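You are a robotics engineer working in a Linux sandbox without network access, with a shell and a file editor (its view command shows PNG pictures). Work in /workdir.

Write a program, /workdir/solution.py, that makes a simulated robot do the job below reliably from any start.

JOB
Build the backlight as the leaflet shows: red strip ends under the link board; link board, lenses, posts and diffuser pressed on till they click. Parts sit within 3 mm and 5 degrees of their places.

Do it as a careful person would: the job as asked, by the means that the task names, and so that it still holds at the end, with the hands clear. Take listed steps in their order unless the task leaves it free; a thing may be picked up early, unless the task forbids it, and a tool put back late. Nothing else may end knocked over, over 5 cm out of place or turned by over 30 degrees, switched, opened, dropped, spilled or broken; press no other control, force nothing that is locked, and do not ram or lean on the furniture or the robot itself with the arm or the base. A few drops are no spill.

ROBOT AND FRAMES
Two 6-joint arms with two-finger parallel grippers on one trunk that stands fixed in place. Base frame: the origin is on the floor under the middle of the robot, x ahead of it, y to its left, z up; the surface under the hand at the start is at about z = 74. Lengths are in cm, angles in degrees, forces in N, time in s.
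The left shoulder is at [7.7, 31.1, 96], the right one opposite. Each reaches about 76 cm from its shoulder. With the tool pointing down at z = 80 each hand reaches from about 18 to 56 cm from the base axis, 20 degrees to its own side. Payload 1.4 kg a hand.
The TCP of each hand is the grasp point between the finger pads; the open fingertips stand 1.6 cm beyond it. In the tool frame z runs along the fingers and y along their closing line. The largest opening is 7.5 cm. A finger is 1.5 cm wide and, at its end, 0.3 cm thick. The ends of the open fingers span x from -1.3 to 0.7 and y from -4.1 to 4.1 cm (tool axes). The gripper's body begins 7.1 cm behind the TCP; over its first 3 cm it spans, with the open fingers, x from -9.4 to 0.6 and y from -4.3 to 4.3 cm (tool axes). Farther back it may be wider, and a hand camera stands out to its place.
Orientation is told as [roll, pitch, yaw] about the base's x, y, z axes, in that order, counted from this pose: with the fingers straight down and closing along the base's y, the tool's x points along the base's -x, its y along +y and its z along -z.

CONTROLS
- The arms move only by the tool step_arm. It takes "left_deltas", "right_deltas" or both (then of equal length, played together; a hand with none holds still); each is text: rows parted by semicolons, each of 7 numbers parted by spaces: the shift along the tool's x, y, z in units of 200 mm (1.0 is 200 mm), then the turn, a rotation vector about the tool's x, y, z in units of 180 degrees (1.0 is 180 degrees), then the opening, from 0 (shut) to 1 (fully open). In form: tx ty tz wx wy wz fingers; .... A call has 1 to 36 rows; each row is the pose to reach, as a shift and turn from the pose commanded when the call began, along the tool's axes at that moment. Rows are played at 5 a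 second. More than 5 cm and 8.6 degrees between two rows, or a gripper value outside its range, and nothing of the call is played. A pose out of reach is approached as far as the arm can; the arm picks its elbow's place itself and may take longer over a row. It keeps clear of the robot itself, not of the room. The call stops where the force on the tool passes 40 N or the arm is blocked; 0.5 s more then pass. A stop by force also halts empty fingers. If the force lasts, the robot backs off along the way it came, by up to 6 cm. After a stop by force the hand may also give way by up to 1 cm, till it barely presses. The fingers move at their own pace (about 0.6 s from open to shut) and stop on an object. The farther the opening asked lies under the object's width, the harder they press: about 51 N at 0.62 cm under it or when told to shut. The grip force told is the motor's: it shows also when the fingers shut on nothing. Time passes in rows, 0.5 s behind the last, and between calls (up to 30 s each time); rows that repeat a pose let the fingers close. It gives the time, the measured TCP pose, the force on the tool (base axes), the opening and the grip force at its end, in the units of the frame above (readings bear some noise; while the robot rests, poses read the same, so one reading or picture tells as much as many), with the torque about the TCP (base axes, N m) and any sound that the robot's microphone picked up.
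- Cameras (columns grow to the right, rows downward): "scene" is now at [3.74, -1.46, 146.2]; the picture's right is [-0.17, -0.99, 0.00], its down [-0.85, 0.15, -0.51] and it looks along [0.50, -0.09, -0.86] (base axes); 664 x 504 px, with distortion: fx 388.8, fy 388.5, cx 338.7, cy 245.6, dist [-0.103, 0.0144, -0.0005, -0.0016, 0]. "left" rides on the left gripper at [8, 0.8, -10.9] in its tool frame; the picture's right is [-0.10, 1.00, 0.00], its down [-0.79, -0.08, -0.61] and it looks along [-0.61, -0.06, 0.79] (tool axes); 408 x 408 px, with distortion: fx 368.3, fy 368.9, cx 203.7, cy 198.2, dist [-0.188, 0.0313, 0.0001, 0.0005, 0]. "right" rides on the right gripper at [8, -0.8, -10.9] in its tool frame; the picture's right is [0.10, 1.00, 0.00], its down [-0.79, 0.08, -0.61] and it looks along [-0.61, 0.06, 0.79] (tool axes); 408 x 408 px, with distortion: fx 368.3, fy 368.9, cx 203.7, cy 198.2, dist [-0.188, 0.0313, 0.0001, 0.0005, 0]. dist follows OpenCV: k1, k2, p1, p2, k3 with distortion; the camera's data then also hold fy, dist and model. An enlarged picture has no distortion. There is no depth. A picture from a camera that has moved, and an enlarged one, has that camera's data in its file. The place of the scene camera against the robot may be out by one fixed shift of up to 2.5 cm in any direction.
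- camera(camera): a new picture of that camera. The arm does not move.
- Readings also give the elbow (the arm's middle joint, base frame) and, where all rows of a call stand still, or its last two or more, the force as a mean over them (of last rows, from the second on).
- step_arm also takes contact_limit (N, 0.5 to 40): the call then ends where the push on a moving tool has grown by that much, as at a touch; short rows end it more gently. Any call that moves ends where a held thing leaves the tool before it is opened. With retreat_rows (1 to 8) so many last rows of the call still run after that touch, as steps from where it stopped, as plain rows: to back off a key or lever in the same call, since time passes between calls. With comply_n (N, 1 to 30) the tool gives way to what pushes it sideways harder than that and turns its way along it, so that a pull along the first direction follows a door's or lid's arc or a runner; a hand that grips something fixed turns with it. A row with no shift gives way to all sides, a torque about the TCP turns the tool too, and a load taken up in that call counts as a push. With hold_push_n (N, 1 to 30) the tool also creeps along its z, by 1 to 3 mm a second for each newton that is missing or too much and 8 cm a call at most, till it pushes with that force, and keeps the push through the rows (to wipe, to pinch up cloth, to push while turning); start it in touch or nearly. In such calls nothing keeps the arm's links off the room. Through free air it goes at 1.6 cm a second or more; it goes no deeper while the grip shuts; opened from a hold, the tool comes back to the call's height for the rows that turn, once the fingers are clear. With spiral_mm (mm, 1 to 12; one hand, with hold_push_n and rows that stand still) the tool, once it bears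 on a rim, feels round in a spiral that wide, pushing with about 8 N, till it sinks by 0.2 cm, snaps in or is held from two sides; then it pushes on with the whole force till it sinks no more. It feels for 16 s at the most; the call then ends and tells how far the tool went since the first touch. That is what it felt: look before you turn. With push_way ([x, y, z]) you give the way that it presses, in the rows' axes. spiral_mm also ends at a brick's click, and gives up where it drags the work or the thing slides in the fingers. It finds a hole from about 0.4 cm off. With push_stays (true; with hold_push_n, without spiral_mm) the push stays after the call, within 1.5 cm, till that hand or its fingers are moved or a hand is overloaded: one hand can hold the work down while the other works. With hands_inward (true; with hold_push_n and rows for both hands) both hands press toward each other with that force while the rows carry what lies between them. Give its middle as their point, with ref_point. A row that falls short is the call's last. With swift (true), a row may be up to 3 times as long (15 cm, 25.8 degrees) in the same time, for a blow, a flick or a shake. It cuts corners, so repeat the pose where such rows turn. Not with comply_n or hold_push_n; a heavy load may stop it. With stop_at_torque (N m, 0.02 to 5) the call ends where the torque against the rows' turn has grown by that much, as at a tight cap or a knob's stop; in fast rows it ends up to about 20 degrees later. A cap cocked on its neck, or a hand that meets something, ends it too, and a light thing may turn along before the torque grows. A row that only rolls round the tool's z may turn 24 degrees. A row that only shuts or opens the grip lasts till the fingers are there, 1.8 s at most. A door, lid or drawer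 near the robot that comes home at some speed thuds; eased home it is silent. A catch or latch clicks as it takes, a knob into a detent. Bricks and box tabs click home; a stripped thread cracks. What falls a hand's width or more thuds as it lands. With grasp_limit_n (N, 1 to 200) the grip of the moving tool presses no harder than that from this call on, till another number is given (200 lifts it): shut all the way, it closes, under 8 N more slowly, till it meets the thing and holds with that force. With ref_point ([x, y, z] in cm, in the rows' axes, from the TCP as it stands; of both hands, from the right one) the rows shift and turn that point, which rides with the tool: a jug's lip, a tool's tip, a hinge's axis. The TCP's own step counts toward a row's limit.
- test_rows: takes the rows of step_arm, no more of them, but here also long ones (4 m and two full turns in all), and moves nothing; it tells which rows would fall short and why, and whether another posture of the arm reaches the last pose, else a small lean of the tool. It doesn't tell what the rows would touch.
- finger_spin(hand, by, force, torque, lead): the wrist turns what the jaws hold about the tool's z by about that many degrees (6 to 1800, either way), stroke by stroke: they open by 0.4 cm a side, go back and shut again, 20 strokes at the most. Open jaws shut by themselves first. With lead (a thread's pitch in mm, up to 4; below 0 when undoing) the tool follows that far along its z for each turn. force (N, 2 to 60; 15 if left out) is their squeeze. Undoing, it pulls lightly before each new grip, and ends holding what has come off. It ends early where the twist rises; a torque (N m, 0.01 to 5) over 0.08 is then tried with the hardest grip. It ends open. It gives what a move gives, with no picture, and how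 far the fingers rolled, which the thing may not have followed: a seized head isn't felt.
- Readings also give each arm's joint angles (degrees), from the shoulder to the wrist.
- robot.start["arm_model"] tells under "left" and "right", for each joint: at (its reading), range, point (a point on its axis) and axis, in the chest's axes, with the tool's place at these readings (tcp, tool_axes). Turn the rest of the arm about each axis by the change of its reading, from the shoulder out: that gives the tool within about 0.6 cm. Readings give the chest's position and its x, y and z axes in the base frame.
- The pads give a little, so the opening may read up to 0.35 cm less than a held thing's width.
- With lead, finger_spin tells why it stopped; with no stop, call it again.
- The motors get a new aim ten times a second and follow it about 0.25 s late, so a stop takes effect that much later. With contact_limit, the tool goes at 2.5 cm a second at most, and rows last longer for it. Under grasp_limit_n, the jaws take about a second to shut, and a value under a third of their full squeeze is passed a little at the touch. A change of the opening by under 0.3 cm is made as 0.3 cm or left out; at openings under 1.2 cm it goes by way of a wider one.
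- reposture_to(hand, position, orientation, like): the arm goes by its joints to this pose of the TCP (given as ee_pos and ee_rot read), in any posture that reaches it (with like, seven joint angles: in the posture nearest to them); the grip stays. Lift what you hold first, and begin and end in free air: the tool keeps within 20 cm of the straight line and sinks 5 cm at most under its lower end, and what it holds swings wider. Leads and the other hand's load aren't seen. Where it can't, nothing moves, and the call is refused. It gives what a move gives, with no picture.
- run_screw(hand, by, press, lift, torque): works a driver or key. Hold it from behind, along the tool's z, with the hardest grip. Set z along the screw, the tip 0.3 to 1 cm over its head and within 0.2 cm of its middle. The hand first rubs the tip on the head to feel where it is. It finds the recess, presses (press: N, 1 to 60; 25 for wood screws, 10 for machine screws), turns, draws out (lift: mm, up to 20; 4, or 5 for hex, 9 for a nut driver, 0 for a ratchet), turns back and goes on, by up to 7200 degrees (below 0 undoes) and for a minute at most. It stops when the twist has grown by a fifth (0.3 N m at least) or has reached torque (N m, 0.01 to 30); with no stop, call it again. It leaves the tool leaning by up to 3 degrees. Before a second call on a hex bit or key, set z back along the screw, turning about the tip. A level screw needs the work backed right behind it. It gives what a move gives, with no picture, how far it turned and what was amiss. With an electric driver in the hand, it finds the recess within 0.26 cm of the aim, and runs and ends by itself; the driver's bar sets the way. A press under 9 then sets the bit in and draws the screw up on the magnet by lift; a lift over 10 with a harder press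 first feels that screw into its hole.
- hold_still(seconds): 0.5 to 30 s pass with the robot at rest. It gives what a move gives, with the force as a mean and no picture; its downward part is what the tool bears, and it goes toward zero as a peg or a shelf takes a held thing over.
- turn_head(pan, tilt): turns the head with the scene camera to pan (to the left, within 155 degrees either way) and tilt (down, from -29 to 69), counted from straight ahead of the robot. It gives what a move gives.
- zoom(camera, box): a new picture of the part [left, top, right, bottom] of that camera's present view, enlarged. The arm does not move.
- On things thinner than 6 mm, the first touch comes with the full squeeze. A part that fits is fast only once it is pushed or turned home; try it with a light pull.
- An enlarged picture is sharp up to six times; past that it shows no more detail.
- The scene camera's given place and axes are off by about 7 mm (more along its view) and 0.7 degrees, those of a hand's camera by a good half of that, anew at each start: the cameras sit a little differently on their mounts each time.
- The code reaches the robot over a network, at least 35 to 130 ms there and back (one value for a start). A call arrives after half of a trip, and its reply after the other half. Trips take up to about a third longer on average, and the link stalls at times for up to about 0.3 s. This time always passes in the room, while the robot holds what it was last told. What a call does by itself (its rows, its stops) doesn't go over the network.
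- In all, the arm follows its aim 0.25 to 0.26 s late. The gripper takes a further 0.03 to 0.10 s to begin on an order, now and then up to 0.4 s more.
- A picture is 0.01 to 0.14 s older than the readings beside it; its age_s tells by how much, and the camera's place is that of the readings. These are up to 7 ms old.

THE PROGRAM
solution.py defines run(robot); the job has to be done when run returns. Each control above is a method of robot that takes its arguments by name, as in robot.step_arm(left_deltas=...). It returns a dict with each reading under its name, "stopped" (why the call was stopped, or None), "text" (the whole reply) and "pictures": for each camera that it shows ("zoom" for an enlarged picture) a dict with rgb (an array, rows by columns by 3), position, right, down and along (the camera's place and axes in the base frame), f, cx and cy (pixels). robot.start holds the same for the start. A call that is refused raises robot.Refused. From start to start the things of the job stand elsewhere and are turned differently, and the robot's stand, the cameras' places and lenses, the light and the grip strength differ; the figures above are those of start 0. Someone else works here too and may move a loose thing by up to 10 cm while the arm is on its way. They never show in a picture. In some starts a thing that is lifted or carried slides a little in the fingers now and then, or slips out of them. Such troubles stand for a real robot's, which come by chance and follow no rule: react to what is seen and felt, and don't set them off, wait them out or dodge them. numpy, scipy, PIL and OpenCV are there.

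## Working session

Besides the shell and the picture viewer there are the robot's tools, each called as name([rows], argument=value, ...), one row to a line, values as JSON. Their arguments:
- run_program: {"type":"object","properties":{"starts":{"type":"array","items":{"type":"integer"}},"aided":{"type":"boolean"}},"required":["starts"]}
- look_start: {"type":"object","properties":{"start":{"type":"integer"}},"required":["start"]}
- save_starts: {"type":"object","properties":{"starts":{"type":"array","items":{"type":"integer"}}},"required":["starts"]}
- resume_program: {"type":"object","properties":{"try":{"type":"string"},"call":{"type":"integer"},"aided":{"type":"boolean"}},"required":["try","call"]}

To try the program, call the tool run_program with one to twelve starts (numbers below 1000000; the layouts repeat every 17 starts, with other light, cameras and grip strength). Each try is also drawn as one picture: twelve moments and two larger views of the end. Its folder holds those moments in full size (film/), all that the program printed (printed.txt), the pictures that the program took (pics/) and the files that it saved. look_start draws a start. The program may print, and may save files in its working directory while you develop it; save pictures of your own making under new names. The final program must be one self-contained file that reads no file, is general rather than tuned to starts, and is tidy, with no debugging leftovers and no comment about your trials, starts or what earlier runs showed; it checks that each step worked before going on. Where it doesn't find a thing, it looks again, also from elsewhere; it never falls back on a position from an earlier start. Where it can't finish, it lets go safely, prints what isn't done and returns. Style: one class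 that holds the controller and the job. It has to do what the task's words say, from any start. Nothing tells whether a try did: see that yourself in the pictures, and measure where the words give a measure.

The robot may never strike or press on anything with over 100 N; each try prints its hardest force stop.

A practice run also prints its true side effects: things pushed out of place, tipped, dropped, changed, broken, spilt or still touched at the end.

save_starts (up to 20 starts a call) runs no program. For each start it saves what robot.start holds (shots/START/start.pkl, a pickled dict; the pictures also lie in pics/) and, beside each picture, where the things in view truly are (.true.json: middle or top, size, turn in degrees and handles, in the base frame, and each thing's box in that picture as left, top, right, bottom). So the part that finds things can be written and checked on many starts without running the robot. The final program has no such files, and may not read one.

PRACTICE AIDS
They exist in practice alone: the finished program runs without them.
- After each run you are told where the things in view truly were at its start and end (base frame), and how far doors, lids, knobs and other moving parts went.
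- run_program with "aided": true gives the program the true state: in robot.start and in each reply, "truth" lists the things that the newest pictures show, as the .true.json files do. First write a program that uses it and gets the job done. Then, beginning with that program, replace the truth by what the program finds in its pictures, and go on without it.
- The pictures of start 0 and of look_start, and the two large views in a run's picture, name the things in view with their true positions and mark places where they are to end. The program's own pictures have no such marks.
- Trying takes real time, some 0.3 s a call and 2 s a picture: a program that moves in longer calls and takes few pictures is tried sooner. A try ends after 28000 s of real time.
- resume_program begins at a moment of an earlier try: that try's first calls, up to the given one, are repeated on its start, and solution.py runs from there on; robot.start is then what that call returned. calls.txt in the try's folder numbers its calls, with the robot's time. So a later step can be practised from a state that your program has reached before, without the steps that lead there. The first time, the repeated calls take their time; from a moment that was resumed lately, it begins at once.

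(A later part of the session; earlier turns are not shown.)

```bash
cd /workdir; cat src/p3_base.py
```

```text
# ---------------------------------------------------------------- the robot

FULL_OPENING = 7.5
# A joint truly stands off its reading by an offset, by flex under weight, by backlash, and by a drifting rest.
JOINT_ERROR_MEAN = np.array([[0] * 6, [0, 0.05, 0.05, 0.38, 0.2, 0], [0.13, 0.04, 0, 0.02, 0.05, 0.06], [0] * 6])
JOINT_ERROR_SPREAD = np.array([[0.7, 0.7, 0.9, 1.7, 1.4, 2.0], [0.01, 0.03, 0.08, 0.2, 0.5, 0.3],
                               [0.06, 0.03, 0.03, 0.04, 0.05, 0.06], [0.08, 0.06, 0.06, 0.12, 0.12, 0.15]])
BASE_SPREAD = np.array([0.9, 0.4, 0.5, 0.2, 0.6, 0.1])
# Doubts, as spreads of a pose: of a loose part that is not quite where it was, and of a held one.
ASTRAY = np.array([0.6, 0.6, 0.25, 6, 6, 10])
CREPT, SLID = np.array([0.03, 0.01, 0.03, 0.2, 0.6, 0.2]), np.array([0.35, 0.03, 0.35, 2, 10, 2])
DETOUR, DRAG = 8, 5.0    # cost of setting a part down on its way; length of a drag
PARKED = {"left": pose((26, 43, 100), DOWN), "right": pose((18, -55, 100), spin(-60 * Z) @ DOWN)}
ASIDE = {"left": np.array([38, 30, 92.0]), "right": np.array([36, -50, 92.0])}    # where a hand waits with a part
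CLEAR_SPOT = np.array([38.0, 0.0, 0.0])    # a path that would meet a tall thing is bent toward this spot
CRUISE, APPROACH = TABLE + 6, 4.6          # lowest height on the way across; height of the first look over a goal
FARTHEST = 81.0                            # no hand gets to a part that lies farther ahead
HOVER = 0.55                               # height over its entry at which a part is lined up
SIGHT = np.array([-0.45, 0.0, 0.89])       # tool axes: where a hand camera sees well, just ahead of the fingers
TILES = [[u, v, u + 224, v + 170] for v in (100, 250) for u in (30, 235, 440)]    # of the scene camera's view


class Backlight:
    """Controller and job. One Kalman filter holds the errors of arms and cameras and the poses of all parts."""

    def __init__(self, robot):
        self.robot = robot
        self.reply = robot.start
        self.clicks = 0
        self.covariance = np.zeros((0, 0))
        self.nodes, self.numbers = [], itertools.count()
        self.head = self.pan = None
        self.ground = np.full(MAP_SIZE, TABLE, np.float32)
        self.bare, self.beyond = np.zeros((2, *MAP_SIZE), bool)
        self.arms = {hand: self.new_arm(hand) for hand in SIDE}
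        self.seats = seats()
        self.setbacks, self.mishaps, self.detour = [], 0, DETOUR
        self.rolls = itertools.cycle((0, 70, -70))
        self.up_to_date = self.oriented = self.closed = False

    def note(self, text):
        print(f"{self.reply['time_s']:4.0f} s  {text}")

    def call(self, control, **arguments):
        """Calls a control of the robot, keeps its readings and listens for clicks."""
        try:
            reply = getattr(self.robot, control)(**arguments)
        except self.robot.Refused as refusal:
            raise RuntimeError(f"{control} was refused: {refusal}") from refusal
        heard = str(reply.get("heard"))
        self.clicks += ("snap" in heard or "click" in heard) - ("pop" in heard)
        if "left_ee_pos" in reply:
            self.reply = reply
        return reply

    def attempt(self, step, *arguments):
        """Tries a step and notes what goes wrong in it. Tells whether it went through."""
        try:
            step(*arguments)
        except RuntimeError as mishap:
            self.note(mishap)
            return False
        return True

    # ------------------------------------------------------------ what is known

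    def new_node(self, kind, covariance, **fields):
        old, size = len(self.covariance), len(covariance)
        self.covariance = np.pad(self.covariance, (0, size))
        self.covariance[old:, old:] = covariance
        node = Record(number=next(self.numbers), kind=kind, slots=np.arange(old, old + size), **fields)
        self.nodes.append(node)
        return node

    def new_thing(self, kind, local, spread, parent=None):
        return self.new_node(kind, np.diag(np.square(spread)), local=local, parent=parent)

    def new_arm(self, hand):
        tool = self.read_tool(hand)
        joints = solve_joints(hand, tool)
        base = self.new_thing("base", pose(shoulder(hand)), BASE_SPREAD)
        arm = self.new_node("arm", np.diag(JOINT_ERROR_SPREAD.ravel() ** 2), hand=hand, parent=base, joints=joints,
                            aim=joints, aim_known=True, errors=JOINT_ERROR_MEAN.copy(), slack=np.zeros(6),
                            trail=TRAIL.copy(), opening=FULL_OPENING, grasp=None)
        arm.lens = prepare(self.robot.start["pictures"][hand])
        arm.mount = inverse(tool) @ arm.lens.told
        arm.camera = self.new_thing("camera", arm.mount, [0.3] * 3 + [0.35] * 3, arm)
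        return arm

    def forget(self, node):
        keep = np.setdiff1d(np.arange(len(self.covariance)), node.slots)
        self.covariance = self.covariance[np.ix_(keep, keep)]
        self.nodes.remove(node)
        for other in self.nodes:
            other.slots = np.searchsorted(keep, other.slots)

    def loosen(self, node, spread):
        self.covariance[node.slots, node.slots] += np.square(spread)

    def reattach(self, thing, parent, where, spread):
        """Gives a thing a new parent and a pose (in the base frame) that owes nothing to earlier pictures."""
        thing.parent, thing.local = parent, inverse(self.where(parent)) @ where
        self.covariance[thing.slots, :] = self.covariance[:, thing.slots] = 0
        self.loosen(thing, spread)

    def tie(self, thing, witness):
        """A thing on the table whose place was told by a camera or a hand shares that one's error."""
        point = thing.local[:3, 3]
        sight = point - self.where(witness)[:3, 3] if witness.kind == "camera" else Z
        rows = self.sensitivity(witness, point)
        rows[:3] -= np.outer(sight / sight[2], rows[2])
        rows[3:5] = 0
        shared = rows @ self.covariance
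        self.covariance[thing.slots, :] += shared
        self.covariance[:, thing.slots] += shared.T
        self.covariance[np.ix_(thing.slots, thing.slots)] += shared @ rows.T

    def error_terms(self, arm, joints):
        return np.array([np.ones(6), weight_torques(arm.hand, joints), arm.slack, np.ones(6)])

    def joint_errors(self, arm, joints):
        return (arm.errors * self.error_terms(arm, joints)).sum(axis=0)

    def footing(self, arm):
        """Takes the arm's nominal poses to true ones."""
        return arm.parent.local @ pose(-shoulder(arm.hand))

    def true_joints(self, arm, tools):
        return solve_joints(arm.hand, inverse(self.footing(arm)) @ tools)

    def motor_joints(self, arm, tool):
        """The joint readings at which the tool truly has this pose."""
        joints = self.true_joints(arm, tool)
        return joints - self.joint_errors(arm, joints)

    def where(self, node):
        if node is None:
            return np.eye(4)
        if node.kind == "arm":
            return self.footing(node) @ forward(node.hand, node.joints + self.joint_errors(node, node.joints))
        return self.where(node.parent) @ node.local

    def sensitivity(self, node, point):
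        """How a node moves, as a twist about a point, with each unknown of the filter."""
        rows = np.zeros((6, len(self.covariance)))
        while node is not None:
            if node.kind == "arm":
                points, axes, _ = linkage(node.hand, node.joints + self.joint_errors(node, node.joints))
                columns = twist_columns(axes, carry(self.footing(node), points), point)
                rows[:, node.slots] = np.hstack([columns * term for term in self.error_terms(node, node.joints)])
            else:
                axes = self.where(node.parent)[:3, :3]
                rows[:3, node.slots[:3]] = axes
                rows[:, node.slots[3:]] = twist_columns(axes.T, self.where(node)[:3, 3], point)
            node = node.parent
        return rows

    def absorb(self, fit):
        self.loosen(fit.node, fit.doubt)
        gain = self.covariance @ fit.sensitivity.T @ np.linalg.inv(np.eye(6) + fit.information @ fit.spread)
        change = gain @ fit.pull
        self.covariance -= gain @ fit.information @ fit.sensitivity @ self.covariance
        self.covariance = (self.covariance + self.covariance.T) / 2
        for node in self.nodes:
            own = change[node.slots]
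            if node.kind == "arm":
                node.errors += own.reshape(4, 6)
                continue
            if node.kind in ROUND:    # a turn about its own axis can't be seen
                own[3:] -= node.local[:3, 2] * (own[3:] @ node.local[:3, 2])
            node.local = nudged(node.local, own)

    # ------------------------------------------------------------ looking

    def things(self, *kinds):
        return [node for node in self.nodes if node.kind in (kinds or SHAPES)]

    def fingers(self, arm, nearer=0.0):
        half = self.reply[arm.hand + "_width"] / 2 - nearer
        return [(FINGERS[side], self.where(arm) @ pose(side * half * Y)) for side in (1, -1)]

    def robot_shapes(self, camera):
        """The shapes of the robot that may hide something from a camera."""
        found = [(PLATE, np.eye(4))]
        if camera is not self.head:
            return found + self.fingers(camera.parent, 0.04) + [(PALM, self.where(camera.parent))]
        for arm in self.arms.values():
            points = carry(self.footing(arm), linkage(arm.hand, arm.joints)[0])
            found += [(limb, pose(a, swing(Z, b - a))) for limb, a, b in zip(LIMBS, points[1:], points[2:])]
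            found += self.fingers(arm) + [(GRIPPER, self.where(arm))]
        return found

    def screens(self, picture, node):
        """The shapes that may stand between the camera and a thing."""
        eye, found = self.where(picture.camera)[:3, 3], self.robot_shapes(picture.camera)
        sight = unit(self.where(node)[:3, 3] - eye)
        for thing in self.things():
            body, where = SHAPES[thing.kind], self.where(thing)
            if thing is not node and norm(np.cross(where[:3, 3] - eye, sight)) < body.radius + SHAPES[node.kind].radius:
                found.append((body, where))
        return found

    def compare(self, picture, node, doubt=0, body=None, where=None):
        """Matches a node with a picture; doubt is a spread added to its own for this search."""
        finger = body is not None
        body, where = (body, where) if finger else (SHAPES[node.kind], self.where(node))
        camera = self.where(picture.camera) @ picture.turned
        if not inside(picture, project(picture, carry(inverse(camera) @ where, body.edges[::5, :3]))).any():
            return None
        rows = self.sensitivity(node, where[:3, 3]) - self.sensitivity(picture.camera, where[:3, 3])
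        doubt = np.zeros(len(node.slots)) + doubt
        own = rows[:, node.slots] * doubt
        spread = rows @ self.covariance @ rows.T + own @ own.T + np.diag([0.015] * 3 + [0.06] * 3) ** 2
        fit = match(picture, camera, body, where, spread, [] if finger else self.screens(picture, node))
        if fit:
            fit.node, fit.doubt, fit.sensitivity, fit.spread = node, doubt, rows, spread
            if node.kind == "lens" and node.parent is None and not right_way_up(picture, camera, nudged(where, fit.twist)):
                fit.share *= 0.6
            if node.kind == "board":    # its shaded sides seldom show
                fit.share *= 1.15
        return fit

    def observe(self, picture, node, doubt=0, least=0.62, **finger):
        """Takes in what a picture shows of a node. Tells whether it is there, or None where it is out of sight."""
        fit = self.compare(picture, node, doubt, **finger)
        if not fit or fit.count < 24:
            return None
        if fit.share < least or fit.surprise > 30:
            return False
        self.absorb(fit)
        return True

    def snap(self, arm, point=None, half=95):
        """A picture of a hand's camera: its whole view, or enlarged round a point."""
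        if point is None:
            picture = self.call("camera", camera=arm.hand)["pictures"][arm.hand]
        else:
            pixel = project(arm.lens, carry(inverse(self.where(arm.camera)), point))
            pixel = np.clip(pixel, half, arm.lens.size - 1 - half).astype(int).tolist()
            box_ = [middle + side * half for side in (-1, 1) for middle in pixel]
            picture = self.call("zoom", camera=arm.hand, box=box_)["pictures"]["zoom"]
        picture = prepare(picture)
        picture.camera, picture.turned = arm.camera, np.eye(4)
        return picture

    def take_in(self, picture, but=None):
        """Observes the things in a picture, the large ones first, and drops small ones that are plainly not there."""
        for thing in sorted(self.things(), key=lambda thing: (thing is not self.pan, -SHAPES[thing.kind].radius)):
            if thing is not but and self.observe(picture, thing) is False and thing.kind in ROUND and not thing.parent:
                if self.observe(picture, thing, ASTRAY, least=0.7) is False:
                    self.forget(thing)
                    self.up_to_date &= self.missing(thing.kind) <= 0

    def look_at(self, arm, thing, point=None, half=95):
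        """Takes in a new picture, with one thing last. Tells whether that one is there, or None."""
        picture = self.snap(arm, point, half)
        self.take_in(picture, thing)
        return picture, self.observe(picture, thing)

    # ------------------------------------------------------------ moving

    def read_tool(self, hand):
        turn = Rotation.from_euler("xyz", self.reply[hand + "_ee_rot"], degrees=True).as_matrix()
        return pose(self.reply[hand + "_ee_pos"], turn @ DOWN)

    def track(self, arm, joints):
        """Takes new joint readings: backlash is taken up, and the drifting errors lose their memory."""
        change = joints - arm.joints
        arm.joints, arm.slack = joints, np.clip(arm.slack - change / 0.2, -1, 1)
        kept = np.exp(-np.minimum(abs(change), 0.5) / 3 - norm(change) / 40)
        slots = arm.slots[-6:]
        arm.errors[-1] *= kept
        self.covariance[slots, :] *= kept[:, None]
        self.covariance[:, slots] *= kept
        self.covariance[slots, slots] += (1 - kept ** 2) * JOINT_ERROR_SPREAD[-1] ** 2

    def play(self, arm, path):
        """Plays joint aims, one to a row."""
        for first in range(0, len(path), 36):
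            rows, back = path[first:first + 36], inverse(forward(arm.hand, arm.aim))
            steps = [back @ forward(arm.hand, joints) for joints in rows]
            numbers = [(*step[:3, 3] / 20, *spin_of(step) / 180, arm.opening / FULL_OPENING) for step in steps]
            text = ";".join(" ".join(f"{number:.6f}" for number in row) for row in numbers)
            reply = self.call("step_arm", **{arm.hand + "_deltas": text})
            joints = solve_joints(arm.hand, self.read_tool(arm.hand))
            if len(rows) > 1:
                self.track(arm, joints - rows[-1] + rows[-2])
            self.track(arm, joints)
            arm.aim = rows[-1]
            if reply["stopped"]:    # both arms then aim at where they are
                for each in self.arms.values():
                    each.aim, each.aim_known = each.joints, False
                raise RuntimeError(f"the {arm.hand} arm stopped: {reply['stopped']}")
            short = re.search(r"out of reach[^\n]*?rows? (\d+)", reply["text"])
            if short:    # that row was the last one played
                arm.aim, arm.aim_known = rows[int(short[1]) - 1], False
                raise RuntimeError(f"a pose is out of the {arm.hand} arm's reach")

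    def rows_along(self, arm, corners, pace=1.0):
        """Rows along a line of joint aims, easing in and out."""
        corners = np.array([arm.aim, *corners])
        tools = [forward(arm.hand, joints) for joints in corners]
        lengths = [max(norm(b[:3, 3] - a[:3, 3]) / 4.2, norm(spin_of(inverse(a) @ b)) / 7.4, abs(step).max() / 9, 1e-6)
                   for a, b, step in zip(tools, tools[1:], np.diff(corners, axis=0))]
        along = np.r_[0, np.cumsum(lengths)] / pace
        count = int(np.ceil(along[-1] + min(2, 3 * along[-1])))
        speeds = np.minimum(1, 0.35 * np.minimum(np.arange(count) + 1, count - np.arange(count)))
        while speeds.sum() < along[-1] and count > 1:
            speeds = np.insert(speeds, len(speeds) // 2, 1)
        marks = np.cumsum(speeds) / speeds.sum() * along[-1]
        return list(np.array([np.interp(marks, along, column) for column in corners.T]).T)

    def reach(self, arm, goal, via=(), pace=1.0, free=True):
        """Brings the joint readings to a goal, aiming past it by what each joint trails."""
        before, last_leg = arm.joints, goal - (via[-1] if len(via) else arm.joints)
        way = (last_leg > 0).astype(int)
        ahead = arm.trail[way, range(6)]
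        aim = np.where(abs(last_leg) > 0.04, goal + np.sign(last_leg) * ahead, goal if len(via) else arm.aim)
        rows = self.rows_along(arm, np.clip([*via, aim], JOINT_LOW + 0.3, JOINT_HIGH - 0.3), pace)
        self.play(arm, rows + rows[-1:])
        if free and abs(arm.aim - arm.joints).max() > 4:    # a nearly stretched arm comes to rest late
            self.play(arm, rows[-1:] * 10)
        if free and not len(via):
            slid = (arm.joints - before) * np.sign(last_leg) > 0.08
            surplus = np.clip((arm.aim - arm.joints) * np.sign(last_leg), -0.3, TRAIL[0] + 0.7) - ahead
            arm.trail[way, range(6)] += np.where(slid, 0.3 * surplus, 0.6 * np.maximum(surplus, 0) * (abs(last_leg) > 0.04))

    def glide(self, arm, tool, pace=0.6, free=True):
        """A straight move of the tool to a true pose; a free one gives way to the robot's plate."""
        start, points = self.where(arm), self.bulk(arm)
        twist = twist_to(tool, start)
        tools = np.array([nudged(start, twist * part) for part in np.linspace(0, 1, 13)])
        if free and overreach(tools[1:], points).max() > 0.3:
            tools = skirting(tools, points)
        else:
            tools = tools[::12 // min(int(norm(twist[:3]) / 3) + 1, 4)]
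        *via, goal = (self.motor_joints(arm, step) for step in tools[1:])
        self.reach(arm, goal, via, pace, free)

    def bulk(self, arm):
        """Points round a hand and what it holds, in the tool's frame."""
        if not arm.grasp:
            return hand_points(arm.opening)
        thing = arm.grasp.thing
        return np.vstack([hand_points(arm.grasp.width), carry(thing.local, SHAPES[thing.kind].points)])

    def travel(self, arm, tool):
        """Up, across and down to a true pose, round the robot's plate and the tall things."""
        self.regain_aim(arm)
        points = self.bulk(arm)
        tool = shifted(tool, overreach(tool, points) * X)
        start, goal = self.true_joints(arm, np.array([self.where(arm), tool]))
        count = int(abs(goal - start).max() / 6) + 1
        step = twist_to(tool, self.where(arm))
        if norm(step * (1, 1, 0, 0.2, 0.2, 0.2)) < 2:
            return self.glide(arm, tool) if norm(step) > 0.01 else None
        tools = self.footing(arm) @ [forward(arm.hand, joints) for joints in np.linspace(start, goal, count + 1)]
        tools[:, 2, 3] = np.linspace(tools[0, 2, 3], tools[-1, 2, 3], count + 1)
        lifts = np.maximum(CRUISE - carry_each(tools, points)[..., 2].min(axis=1), 0)
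        tools[:, 2, 3] += lifts
        ways, bends = unit((CLEAR_SPOT - tools[:, :3, 3]) * (1, 0.5, 0)), np.zeros(count + 1)
        for _ in range(14):
            bends[1:-1] += (clearance(self.ground, shifted(tools, ways * bends[:, None]), points) < 0)[1:-1]
        bends[1:-1] = np.max([bends[1:-1] + 1.5 * (bends[1:-1] > 0), bends[:-2] - 1, bends[2:] - 1], axis=0)
        via = [self.motor_joints(arm, step) for step in skirting(shifted(tools, ways * bends[:, None]), points, 2)]
        return self.reach(arm, self.motor_joints(arm, tool), via[int(lifts[0] < 0.3):len(via) - int(lifts[-1] < 0.3)])

    def park(self, arm):
        """Takes a hand out of the way of the other one and of the scene camera."""
        now, goal = self.where(arm), PARKED[arm.hand]
        if arm.grasp:
            turn = heading(ASIDE[arm.hand] - shoulder(arm.hand)) - SIDE[arm.hand] * arm.joints[0]
            goal = pose(ASIDE[arm.hand], spin(turn * Z) @ now[:3, :3])
        if norm(goal[:3, 3] - now[:3, 3]) > 4:
            self.travel(arm, goal)

    def park_both(self):
        for arm in self.arms.values():
            self.park(arm)

    def go(self, arm, tool):
        """Travels to a true pose, with the other hand out of the way."""
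        for other in self.arms.values():
            if other is not arm:
                self.park(other)
        self.travel(arm, tool)

    def regain_aim(self, arm):
        """After a stop the robot's own aim is unknown; a move by joints, in free air, sets it anew."""
        if not arm.aim_known:
            joints = np.clip(arm.joints, JOINT_LOW + 2, JOINT_HIGH - 2)
            tool = shifted(forward(arm.hand, joints), 0.5 * Z)
            turn = Rotation.from_matrix(tool[:3, :3] @ DOWN).as_euler("xyz", degrees=True)
            self.call("reposture_to", hand=arm.hand, position=tool[:3, 3].tolist(), orientation=turn.tolist(),
                      like=list(self.reply[arm.hand + "_joint angles"]))
            arm.aim, arm.aim_known = solve_joints(arm.hand, tool), True
            self.track(arm, solve_joints(arm.hand, self.read_tool(arm.hand)))

    def grip(self, arm, opening, rows=4):
        arm.opening = float(np.clip(opening, 0, FULL_OPENING))
        self.play(arm, [arm.aim] * rows)
        return self.reply[arm.hand + "_width"]

    def levers(self, arm, point):
        points, axes, _ = linkage(arm.hand, arm.joints + self.joint_errors(arm, arm.joints))
        return twist_columns(axes, carry(self.footing(arm), points), point)

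    def trim(self, arm, point, miss, drop=0.0):
        """Takes out a small level miss of a point by the wrist alone, while the shoulder may lower it."""
        levers = self.levers(arm, point)
        rows = levers[[0, 1, 5], 3:] * [[1], [1], [0.1]]
        change = np.linalg.solve(rows.T @ rows + 1e-4 * np.eye(3), rows.T @ (miss[0], miss[1], 0.1 * miss[5]))
        self.reach(arm, arm.joints + np.r_[0, -drop / levers[2, 1], 0, change], pace=0.4 if drop else 1, free=not drop)

    def lowered(self, arm, where, drop):
        """Where a pose that rides with the hand gets to when the shoulder alone lowers it."""
        lever = self.levers(arm, where[:3, 3])[:, 1]
        return nudged(where, -drop * lever / lever[2])

    def loaded(self, arm, force):
        return bends(arm.hand, arm.joints + self.joint_errors(arm, arm.joints), force)

    def push(self, arm, force, rows=3):
        path = self.rows_along(arm, [arm.joints + self.loaded(arm, force)], 0.5)
        self.play(arm, path + path[-1:] * rows)
```

```bash
cd /workdir; cat src/p4_find.py src/p5_plan.py
```

```text
    # ------------------------------------------------------------ finding things

    def loose(self, *kinds):
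        return [thing for thing in self.things(*kinds) if thing.parent is None]

    def missing(self, kind):
        return COUNT[kind] - len(self.things(kind))

    def heights(self, *but):
        """A map of how high things stand on the table."""
        heights = self.ground.copy()
        for thing in self.things():
            if thing not in but and thing.parent not in self.arms.values():
                stamp(heights, SHAPES[thing.kind], self.where(thing))
        return heights

    def lens_of(self, picture):
        return self.where(picture.camera) @ picture.turned

    def spot(self, plan, pixels, height):
        """The points at a height that pixels of a plan show."""
        camera = self.lens_of(plan)
        rays = np.insert((pixels - plan.centre) / plan.focal, 2, 1, axis=-1) @ camera[:3, :3].T
        return camera[:3, 3] + rays * (height - camera[2, 3]) / rays[..., 2:]

    def table_spots(self, plan):
        return self.spot(plan, np.dstack(np.meshgrid(*map(np.arange, plan.size))), TABLE)

    def covered(self, plan, things, swell=0.0, shapes=()):
        """The pixels of a plan that some things, or other shapes, cover."""
        mask, view = np.zeros(plan.size[::-1], np.uint8), inverse(self.lens_of(plan))
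        for body, where in [*shapes, *((SHAPES[thing.kind], self.where(thing)) for thing in things)]:
            paint(mask, plan, body, view @ where, swell / plan.cell)
        return mask > 0

    def plan_of(self, pictures, camera, low, high, cell):
        plan = from_above(pictures, self.where(camera), low, high, cell)
        plan.camera = camera
        plan.seen &= ~self.covered(plan, (), 0.1, self.robot_shapes(camera))
        return plan

    def rests(self, plan, kind, pixel, anchor, axes, heights):
        """Guesses at a part, turned about like this, whose anchor point shows at a pixel: kind, pose and spread."""
        body, level = SHAPES[kind], TABLE + 0.5
        for _ in range(2):
            start = pose(self.spot(plan, pixel, level) - axes @ anchor, axes)
            level = carry(settle(body, start, heights), anchor)[2]
        poses = []
        for shift in 0.3 * np.array([0 * X, X, -X, Y, -Y]):
            where = settle(body, shifted(start, shift), heights)
            where = shifted(where, self.spot(plan, pixel, carry(where, anchor)[2]) - carry(where, anchor))
            if all(abs(carry(where, body.corners) - carry(other, body.corners))[:, 2].max() > 0.15 for other in poses):
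                poses.append(where)
        reach = np.maximum(abs((body.corners - body.middle) @ axes.T).max(axis=0), 0.9)
        for where in poses:
            flat = np.ptp(body.corners @ (where[2, :3] - axes[2])) < 0.15
            play = (0.03 if level < TABLE + 0.9 else 0.08) if flat else 0.3 if len(poses) > 1 else 0.08
            yield kind, where, np.array([0.3, 0.3, play, *np.degrees([*(0.6 * play / reach[1::-1]), 0.3 / reach.max()])])

    def posit(self, plan, guess):
        """Enters a guess among the things. The pan is never entered twice: it is moved, with all that sits in it."""
        kind, where, spread = guess
        thing = self.pan if kind == "pan" and self.pan else self.new_thing(kind, where, spread)
        self.reattach(thing, None, where, spread)
        self.tie(thing, plan.camera)
        return thing

    def adopt(self, plan, guesses, least, enough=0.9):
        """Matches guesses with a plan, and keeps the best if that much of its outline is found."""
        best = None
        for guess in guesses:
            thing = self.posit(plan, guess)
            fit = self.compare(plan, thing)
            if thing is not self.pan:
                self.forget(thing)
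            merit = fit.share - 0.004 * fit.surprise if fit and fit.count >= 24 else 0
            merit -= 0.14 * (guess[0] == "lens" and abs(guess[1][2, 2]) < 0.5)    # a lens seldom lies on its side
            self.log("guess", guess[0], guess[1][:3, 3], angle(guess[1][:3, 2], Z), merit)
            if merit > least:
                best, least = guess, merit
            if merit > enough:
                break
        if best is None:
            return None
        thing = self.posit(plan, best)
        self.observe(plan, thing, least=0)
        return thing

    def large_guesses(self, plan, kind, pixel, yaw):
        height = PATTERNS[kind][0]
        if kind in ("pan", "mat", "rack"):
            place = self.spot(plan, pixel, TABLE + height) - height * Z
            for turn in (yaw, yaw + 180) if kind == "pan" else (yaw,):
                yield kind, pose(place, spin(turn * Z)), np.array([0.6, 0.6, 0.02, 0.08, 0.08, 2])
            return
        heights = self.heights(*self.loose("lens", "post"))
        for roll in (0, 90, -90, 180) if kind == "board" else (0,):
            yield from self.rests(plan, kind, pixel, height * Z, spin(yaw * Z) @ spin(roll * Y), heights)

    def find_large(self, plan, kind):
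        """Looks for one more thing of a kind by its pattern of colours."""
        known = self.loose(kind) + [seat.thing for seat in self.seats if seat.thing]
        free = plan.seen & (table_top(plan)[1] if kind == "pan" else ~self.covered(plan, known, 0.2))
        masks = {name: mask & free for name, mask in colours(plan.rgb).items()}
        for score, pixel, yaw in pattern_peaks(masks, plan.cell, PATTERNS[kind][1], 4, 6):
            self.log("peak", kind, score)
            if score > 0.2:
                thing = self.adopt(plan, self.large_guesses(plan, kind, pixel, yaw), 0.6, 0.9 + (kind == "pan"))
                if thing:
                    return thing
        return None

    def small_guesses(self, plan, blot, heights):
        """Ways in which a lens or a post may lie at a pale blot, the likeliest first."""
        sizes, ways = np.linalg.eigh(np.cov(blot.T))
        yaw = heading(ways[:, 1] * (1, -1))
        posts = [("post", yaw, 90), ("post", yaw + 180, 90), ("post", 0, 0)]
        lenses = [("lens", 0, 0), ("lens", 0, 180), ("lens", yaw + 90, 90), ("lens", yaw - 90, 90)]
        for kind, turn, tilt in lenses + posts if sizes[1] < 1.9 * sizes[0] else posts + lenses:
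            if self.missing(kind) > -2:
                axes = spin(turn * Z) @ spin(tilt * Y)
                yield from self.rests(plan, kind, blot.mean(axis=0), SHAPES[kind].middle, axes, heights)

    def pale_spots(self, plan):
        """The pixels of a plan that may show a lens or a post which is not on the list."""
        red, _, blue = cv2.split(cv2.GaussianBlur(plan.rgb, (0, 0), 0.08 / plan.cell))
        free = plan.seen & ~self.covered(plan, self.things("board", "lens", "post") + self.loose("strip"), 0.2)
        square, bright = np.ones((int(2.6 / plan.cell) | 1,) * 2, np.uint8), free & (red > 115)
        pale = cv2.morphologyEx(red, cv2.MORPH_TOPHAT, square) > 45
        strips, sheet = (self.covered(plan, self.things(kind), 0.2) for kind in ("strip", "diffuser"))
        floor = self.covered(plan, (), 0, [(PAN_MOUTH, self.where(self.pan))]) & free & ~strips
        if floor.any():
            pale[floor] = blue[floor] > 1.13 * np.percentile(blue[floor], 65)
        for white in (strips & bright, sheet & bright):    # on a white part a lens shows by its tint, a post by its shade
            if white.any():
                tint = blue[white] / red[white]
                pale[white] = tint > 1.09 * np.median(tint)
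        if self.oriented and self.missing("post") > 0:
            pale |= sheet & (cv2.morphologyEx(red, cv2.MORPH_BLACKHAT, square) > 14)
        pale &= bright & colours(plan.rgb)["plain"] & ~height_at(self.beyond, self.table_spots(plan))
        pale = cv2.morphologyEx(pale.astype(np.uint8), cv2.MORPH_OPEN, disc(0.3 / plan.cell))
        return cv2.morphologyEx(pale, cv2.MORPH_CLOSE, disc(1 / plan.cell))

    def find_small(self, plan):
        """Looks for lenses and posts among the pale blots of a plan."""
        pale, scale = self.pale_spots(plan), 1 / plan.cell
        heights = cv2.morphologyEx(self.heights(*self.things("lens", "post")), cv2.MORPH_OPEN, np.ones((5, 5), np.uint8))
        for _ in range(25):
            _, density, _, peak = cv2.minMaxLoc(cv2.GaussianBlur(pale.astype(np.float32), (0, 0), 0.5 * scale))
            if density < 0.55:
                break
            near = cv2.circle(np.zeros_like(pale), peak, int(2 * scale), 1, -1) & pale
            labels = cv2.connectedComponents(near)[1]
            blot = np.argwhere(labels == labels[peak[::-1]] if labels[peak[::-1]] else near)[:, ::-1]
            self.log("blot", density, len(blot) / scale ** 2)
            thing = self.adopt(plan, self.small_guesses(plan, blot, heights), 0.66) if len(blot) < 8 * scale ** 2 else None
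            pale[self.covered(plan, [thing] if thing else (), 0.2)] = 0
            cv2.circle(pale, peak, int(0.9 * scale), 0, -1)

    def chart(self, plan):
        """Maps the bare table, what lies beyond it, and the tall things behind the parts."""
        blue, table = table_top(plan)
        other = plan.seen & ~blue & ~self.covered(plan, self.things(), 0.5, [(PAN_MOUTH, self.where(self.pan))])
        other = cv2.morphologyEx(other.astype(np.uint8), cv2.MORPH_OPEN, disc(2.5 / plan.cell))
        other = cv2.morphologyEx(other, cv2.MORPH_CLOSE, np.ones((int(4 / plan.cell) | 1,) * 2, np.uint8)) > 0
        spots = self.table_spots(plan)
        tall = other & ((spots[..., 0] > 52) | (spots[..., 1] > 46))
        floor = cv2.dilate(np.uint8(colours(plan.rgb)["light"] & plan.seen & ~table), disc(1 / plan.cell)) > 0
        cells = np.dstack([*(MAP_CORNER[:, None, None] + CELL * np.indices(MAP_SIZE)), np.full(MAP_SIZE, TABLE)])
        pixels = np.clip(project(plan, carry(inverse(self.lens_of(plan)), cells)), 0, plan.size - 1).astype(int)
        self.bare, self.beyond, tall = (mask[pixels[..., 1], pixels[..., 0]]
                                        for mask in (table & ~other, tall | floor | (spots[..., 0] > FARTHEST), tall))
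        self.ground = np.float32(TABLE + 20 * tall)

    def overview(self):
        """A plan of the whole table from the scene camera, with the hands out of the way."""
        self.park_both()
        tiles = [prepare(self.call("zoom", camera="scene", box=tile)["pictures"]["zoom"]) for tile in TILES]
        self.head = self.head or self.new_thing("camera", tiles[0].told, [1.2] * 3 + [0.5] * 3)
        return self.plan_of(tiles, self.head, (14, -78), (84, 66), 0.1)

    def find_pan(self, plan):
        """Makes sure of the pan's place. Tells whether it is new."""
        if self.pan and self.observe(plan, self.pan, (0.05, 0.05, 0, 0, 0, 0.2), least=0.72) is not False:
            return False
        before = self.pan.local if self.pan else None
        pan = self.find_large(plan, "pan")
        if not pan and before is None:
            raise RuntimeError("the pan is not in view")
        if not pan:
            self.posit(plan, ("pan", before, (0.3, 0.3, 0.02, 0.08, 0.08, 1)))
        self.pan = pan or self.pan
        return before is None or norm(twist_to(self.pan.local, before)[:2]) > 0.3

    def survey(self):
        """Brings the list of things in line with what the scene camera shows. Tells whether the pan has moved."""
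        plan = self.overview()
        moved = self.find_pan(plan)
        for thing in self.loose():
            if thing is not self.pan and self.observe(plan, thing, least=0.8) is False:
                self.forget(thing)
        for kind in ("mat", "rack", "diffuser", "strip", "board"):
            while self.missing(kind) and self.find_large(plan, kind):
                pass
        if not self.holder():
            self.chart(plan)
        self.find_small(plan)
        self.up_to_date = True
        return moved

    def viewpoint(self, arm, target, turn):
        """The easiest tool pose, rolled by a turn, from which a hand's camera looks at a point."""
        tools, costs = [], []
        for lean, side, distance in itertools.product(range(-30, 41, 10), (-20, 0, 20), (23, 28, 34)):
            axes = spin(heading(target - shoulder(arm.hand)) * Z) @ spin(-lean * Y) @ spin(side * X) @ spin(turn * Z) @ DOWN
            tools.append(pose(target - axes @ (distance * SIGHT + arm.mount[:3, 3]), axes))
            costs.append(distance / 4 + (angle(axes @ SIGHT, -Z) / 25) ** 2)
        tools, points = np.array(tools), hand_points(FULL_OPENING)
        costs += self.effort(arm, tools)
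        costs[(overreach(shifted(tools, -2 * X), points) > 0) | (clearance(self.ground, tools, points) < 7)] = np.inf
        return tools[costs.argmin()] if np.isfinite(costs.min()) else None

    def rummage(self, arm, picture, target):
        """Looks for parts that are not on the list in a picture of a hand's camera."""
        plan = self.plan_of([picture], arm.camera, target[:2] - 16, target[:2] + 16, 0.07)
        for kind in ("strip", "board"):
            if self.missing(kind):
                self.find_large(plan, kind)
        self.find_small(plan)

    def peer(self, target, turn, thing=None):
        """Looks at a spot with the nearer hand's camera; a thing that is said to lie there is found anew."""
        arm = self.arms["left" if target[1] > 0 else "right"]
        tool = self.viewpoint(arm, target, turn)
        if tool is not None:
            arm.opening = FULL_OPENING
            self.go(arm, tool)
            picture = self.snap(arm)
            if thing:
                self.forget(thing)
            self.take_in(picture)
            self.rummage(arm, picture, target)

    def search(self, kind):
        """Looks over the table with the hands' cameras for a part that the scene camera does not show."""
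        spots = [self.where(self.pan)[:3, 3]]
        spots += [np.array([x, y, TABLE]) for x in (24, 42, 58) for y in (-45, -25, -5, 15, 35)]
        for target, turn in itertools.product(spots, (-70, 70)):
            if not self.loose(kind):
                self.peer(target, turn)

    def calibrate(self, arm):
        """Learns an arm's errors from views of its own fingers and of the pan. Tells whether the pan was seen."""
        seen = 0
        for turn, opening in ((-60, 7.5), (60, 2), (0, 4.5)):
            tool = self.viewpoint(arm, self.where(self.pan)[:3, 3], turn)
            if tool is not None:
                arm.opening = opening
                self.go(arm, tool)
                picture = self.snap(arm)
                for finger in range(2):
                    body, where = self.fingers(arm)[finger]
                    self.observe(picture, arm, body=body, where=where)
                if self.observe(picture, self.pan):
                    seen += 1
                    self.take_in(picture, self.pan)
        return seen > 1

    def log(self, *words):
        pass

    # ------------------------------------------------------------ planning

    def holder(self):
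        return next((arm for arm in self.arms.values() if arm.grasp), None)

    def effort(self, arm, tools):
        return strain(arm.hand, self.true_joints(arm, tools), tools)

    def visit_costs(self, arm, tools, heights=None, points=None):
        """The cost of coming down to each tool pose: infinite where the hand can't, or would meet something."""
        costs = self.effort(arm, tools)
        index = np.flatnonzero(np.isfinite(costs))
        barred = joint_margin(self.true_joints(arm, shifted(tools[index], APPROACH * Z))) < 0.5
        near = tools[index, 0, 3] < PLATE_FRONT + 17
        low, close, above = (overreach(shifted(tools[index[near]], rise * Z), hand_points(2.5)) for rise in (-0.3, 1.5, APPROACH))
        costs[index[near]] += above
        barred[near] |= low + close > 0
        if heights is not None:
            overlap = -clearance(heights, tools[index], points)
            costs[index] += 30 * np.maximum(overlap - 0.05, 0)
            barred |= overlap > 0.25
        costs[index[barred]] = np.inf
        for failed in self.setbacks:
            apart, alike = norm(tools[:, :3, 3] - failed[:3, 3]), (tools[:, :3, :3] * failed[:3, :3]).sum(axis=1)
            costs += 3 * (apart < 9) * (alike[:, 1] ** 2 > 0.9) + 3 * (apart < 2) * (alike[:, 2] > 0.98)
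        return costs

    def picks(self, thing, where):
        """The grasps that the arms can reach on a part that lies like this."""
        heights = self.heights(thing)
        found, options = grasps(thing.kind, where, heights), []
        for arm in self.arms.values() if found else ():
            costs = self.visit_costs(arm, where @ np.array([grasp.hold for grasp in found]))
            options += [Record(**vars(grasp), arm=arm, thing=thing, heights=heights, effort=grasp.cost + cost, failed=False)
                        for grasp, cost in zip(found, costs) if np.isfinite(cost)]
        return options

    def candidates(self, kind):
        """The grasps on the loose parts of a kind; parts that lie in the pan come first."""
        options = {False: [], True: []}
        for thing in self.loose(kind):
            in_pan = (abs(carry(inverse(self.where(self.pan)), self.where(thing)[:3, 3])[:2]) < (14, 9)).all()
            options[in_pan] += self.picks(thing, self.where(thing))
        return options[True] or options[False]

    def easiest_press(self, arm, tools, costs, force):
        """Adds the cost of pressing to the costs of those tool poses that may be the best, and tells which one is."""
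        least = np.inf
        for k in np.argsort(costs):
            if costs[k] < least:
                costs[k] += cramp(arm.hand, tools[k], force)
                least = min(least, costs[k])
        return costs.argmin()

    def seat_plan(self, grasp, seat):
        """The cost of taking a part to its seat with a grasp, and the best of the part's turns there."""
        ways = SYMMETRY[seat.kind]
        tools = self.where(self.pan) @ seat.local @ ways @ grasp.hold
        points = np.vstack([hand_points(grasp.width + 0.5, grasp.width), SIGHT_LINE])
        costs = 1.5 * self.visit_costs(grasp.arm, tools, grasp.heights, points)
        costs += (np.maximum(angle(tools[:, :3, 2], -Z) - 30, 0) / 3) ** 2    # a steep lean spoils fine moves
        best = self.easiest_press(grasp.arm, tools, costs, PUSH[seat.kind])
        return costs[best], ways[best]

    def free_places(self, seat, heights):
        """Places where a part may be left on its way to a seat, with a cost for each."""
        heights = np.where(self.bare, heights, TABLE + 20)
        edges = cv2.morphologyEx(heights, cv2.MORPH_GRADIENT, np.ones((3, 3), np.uint8)) > 0.2
        room = cv2.distanceTransform(np.uint8(~edges), cv2.DIST_L2, 3) * CELL
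        spots = MAP_CORNER + 10 * CELL * np.argwhere(self.bare[::10, ::10])
        goal = carry(self.where(self.pan), seat.local[:3, 3])
        next_hand = min(SIDE, key=lambda hand: norm(shoulder(hand) - goal))
        costs = ((norm(spots - shoulder(next_hand)[:2]) - 38) / 9) ** 2 + np.maximum(30 - spots[:, 0], 0)
        costs += 10 / np.clip(height_at(room, spots), 1, 6) if seat.kind in ROUND else 1
        best = np.argsort(costs)[:800]
        places = shifted(np.tile(turns(30), (len(best), 1, 1)), np.repeat(np.c_[spots[best], 0 * best], 12, axis=0))
        places[:, 2, 3] = beds(seat.kind, places, heights)
        safe = np.isfinite(places[:, 2, 3])
        return Record(poses=places[safe], costs=np.repeat(costs[best], 12)[safe])

    def rest_plans(self, grasp, places, limit=np.inf):
        """Ways to set a part down from a grasp, so that it stands better or lies nearer; the best first."""
        options = []
        for poise in poises(grasp.thing.kind, grasp.hold, grasp.width + 0.8)[:6]:
            if poise.cost > limit:
                break
            tools, rests = places.poses @ poise.tool, places.poses @ poise.rest
            best = np.argsort(places.costs + self.visit_costs(grasp.arm, tools))[:150]
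            costs = self.visit_costs(grasp.arm, tools[best], grasp.heights, hand_points(grasp.width + 0.8))
            options += [Record(tool=tools[k], rest=rests[k], flips=poise.flips, cost=cost + poise.cost + places.costs[k])
                        for k, cost in zip(best, costs) if np.isfinite(cost)]
        return sorted(options, key=lambda option: option.cost)

    def best_grasp(self, options, seat, by_stages=True):
        """The grasp that gets a part to a seat most easily, at once or by way of a resting place."""
        best, least, places = None, np.inf, {}
        options = sorted(options, key=lambda grasp: grasp.effort)
        for grasp in options:
            if grasp.effort < least:
                grasp.total = grasp.effort + self.seat_plan(grasp, seat)[0]
                best, least = (grasp, grasp.total) if grasp.total < least else (best, least)
        for grasp in options if by_stages else ():
            ahead = grasp.effort + self.detour
            if ahead < least:
                key = grasp.thing.number
                places[key] = places.get(key) or self.free_places(seat, grasp.heights)
                plans = self.rest_plans(grasp, places[key], least - ahead)
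                if plans and ahead + plans[0].cost < least:
                    best = grasp
                    grasp.total = least = ahead + plans[0].cost
        return best

    def best_rest(self, grasp, seat):
        """The way to set a held part down from which it gets on best, or None."""
        tried = []
        for plan in self.rest_plans(grasp, self.free_places(seat, grasp.heights)):
            if all(norm(twist_to(plan.rest, other.rest) * (1, 1, 1, 0.1, 0.1, 0.06)) > 3.5 for other in tried):
                onward = self.best_grasp(self.picks(grasp.thing, plan.rest), seat, plan.flips > 0)
                plan.total = plan.cost + (onward.total if onward else 100)
                tried.append(plan)
            if len(tried) >= (4 if any(other.total < 100 for other in tried) else 10):
                break
        return min(tried, key=lambda plan: plan.total, default=None)

    def drag_plans(self, thing):
        """Ways to slide a part with the closed fingertips to where it can be pinched."""
        body, where, points = SHAPES[thing.kind], self.where(thing), hand_points(0)
        heights, all_heights, middle = self.heights(thing), self.heights(), carry(where, body.middle)
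        for degrees in range(0, 360, 30):
            way = spin(degrees * Z) @ X
            path = np.array([shifted(where, way * length) for length in np.linspace(0.5, DRAG, 10)])
            if clearance(heights, path, body.points).min() < -0.15 or not height_at(self.bare, middle + DRAG * way):
                continue
            onward = min((grasp.effort for grasp in self.picks(thing, path[-1])), default=np.inf)
            rear = min(((middle - carry(where, body.corners)) @ way).max(), 5)
            for arm in self.arms.values() if np.isfinite(onward) else ():
                tools, costs = [], []
                for lean, roll, back in itertools.product(range(-30, 67, 6), range(-90, 91, 45), (1.1, 0.5, 0.1, -0.3)):
                    axes = spin(heading(middle - shoulder(arm.hand)) * Z) @ spin(-lean * Y) @ spin(roll * Z) @ DOWN
                    tip = axes @ points[(points[:24] @ axes[2]).argmin()]
                    tools.append(pose(middle - (rear + back) * way - tip, axes))
                    costs.append(onward - 8 * back)
                tools = np.array(tools)
                tools[:, 2, 3] -= np.minimum(clearance(all_heights, tools, points), clearance(heights, tools, points) - 0.25)
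                costs += self.visit_costs(arm, tools) + self.visit_costs(arm, shifted(tools, DRAG * way), heights, points)
                costs[clearance(all_heights, shifted(tools, way), points) > 0.1] = np.inf
                if np.isfinite(costs.min()):
                    yield Record(arm=arm, thing=thing, way=way, cost=costs.min(), hold=inverse(where) @ tools[costs.argmin()])
```

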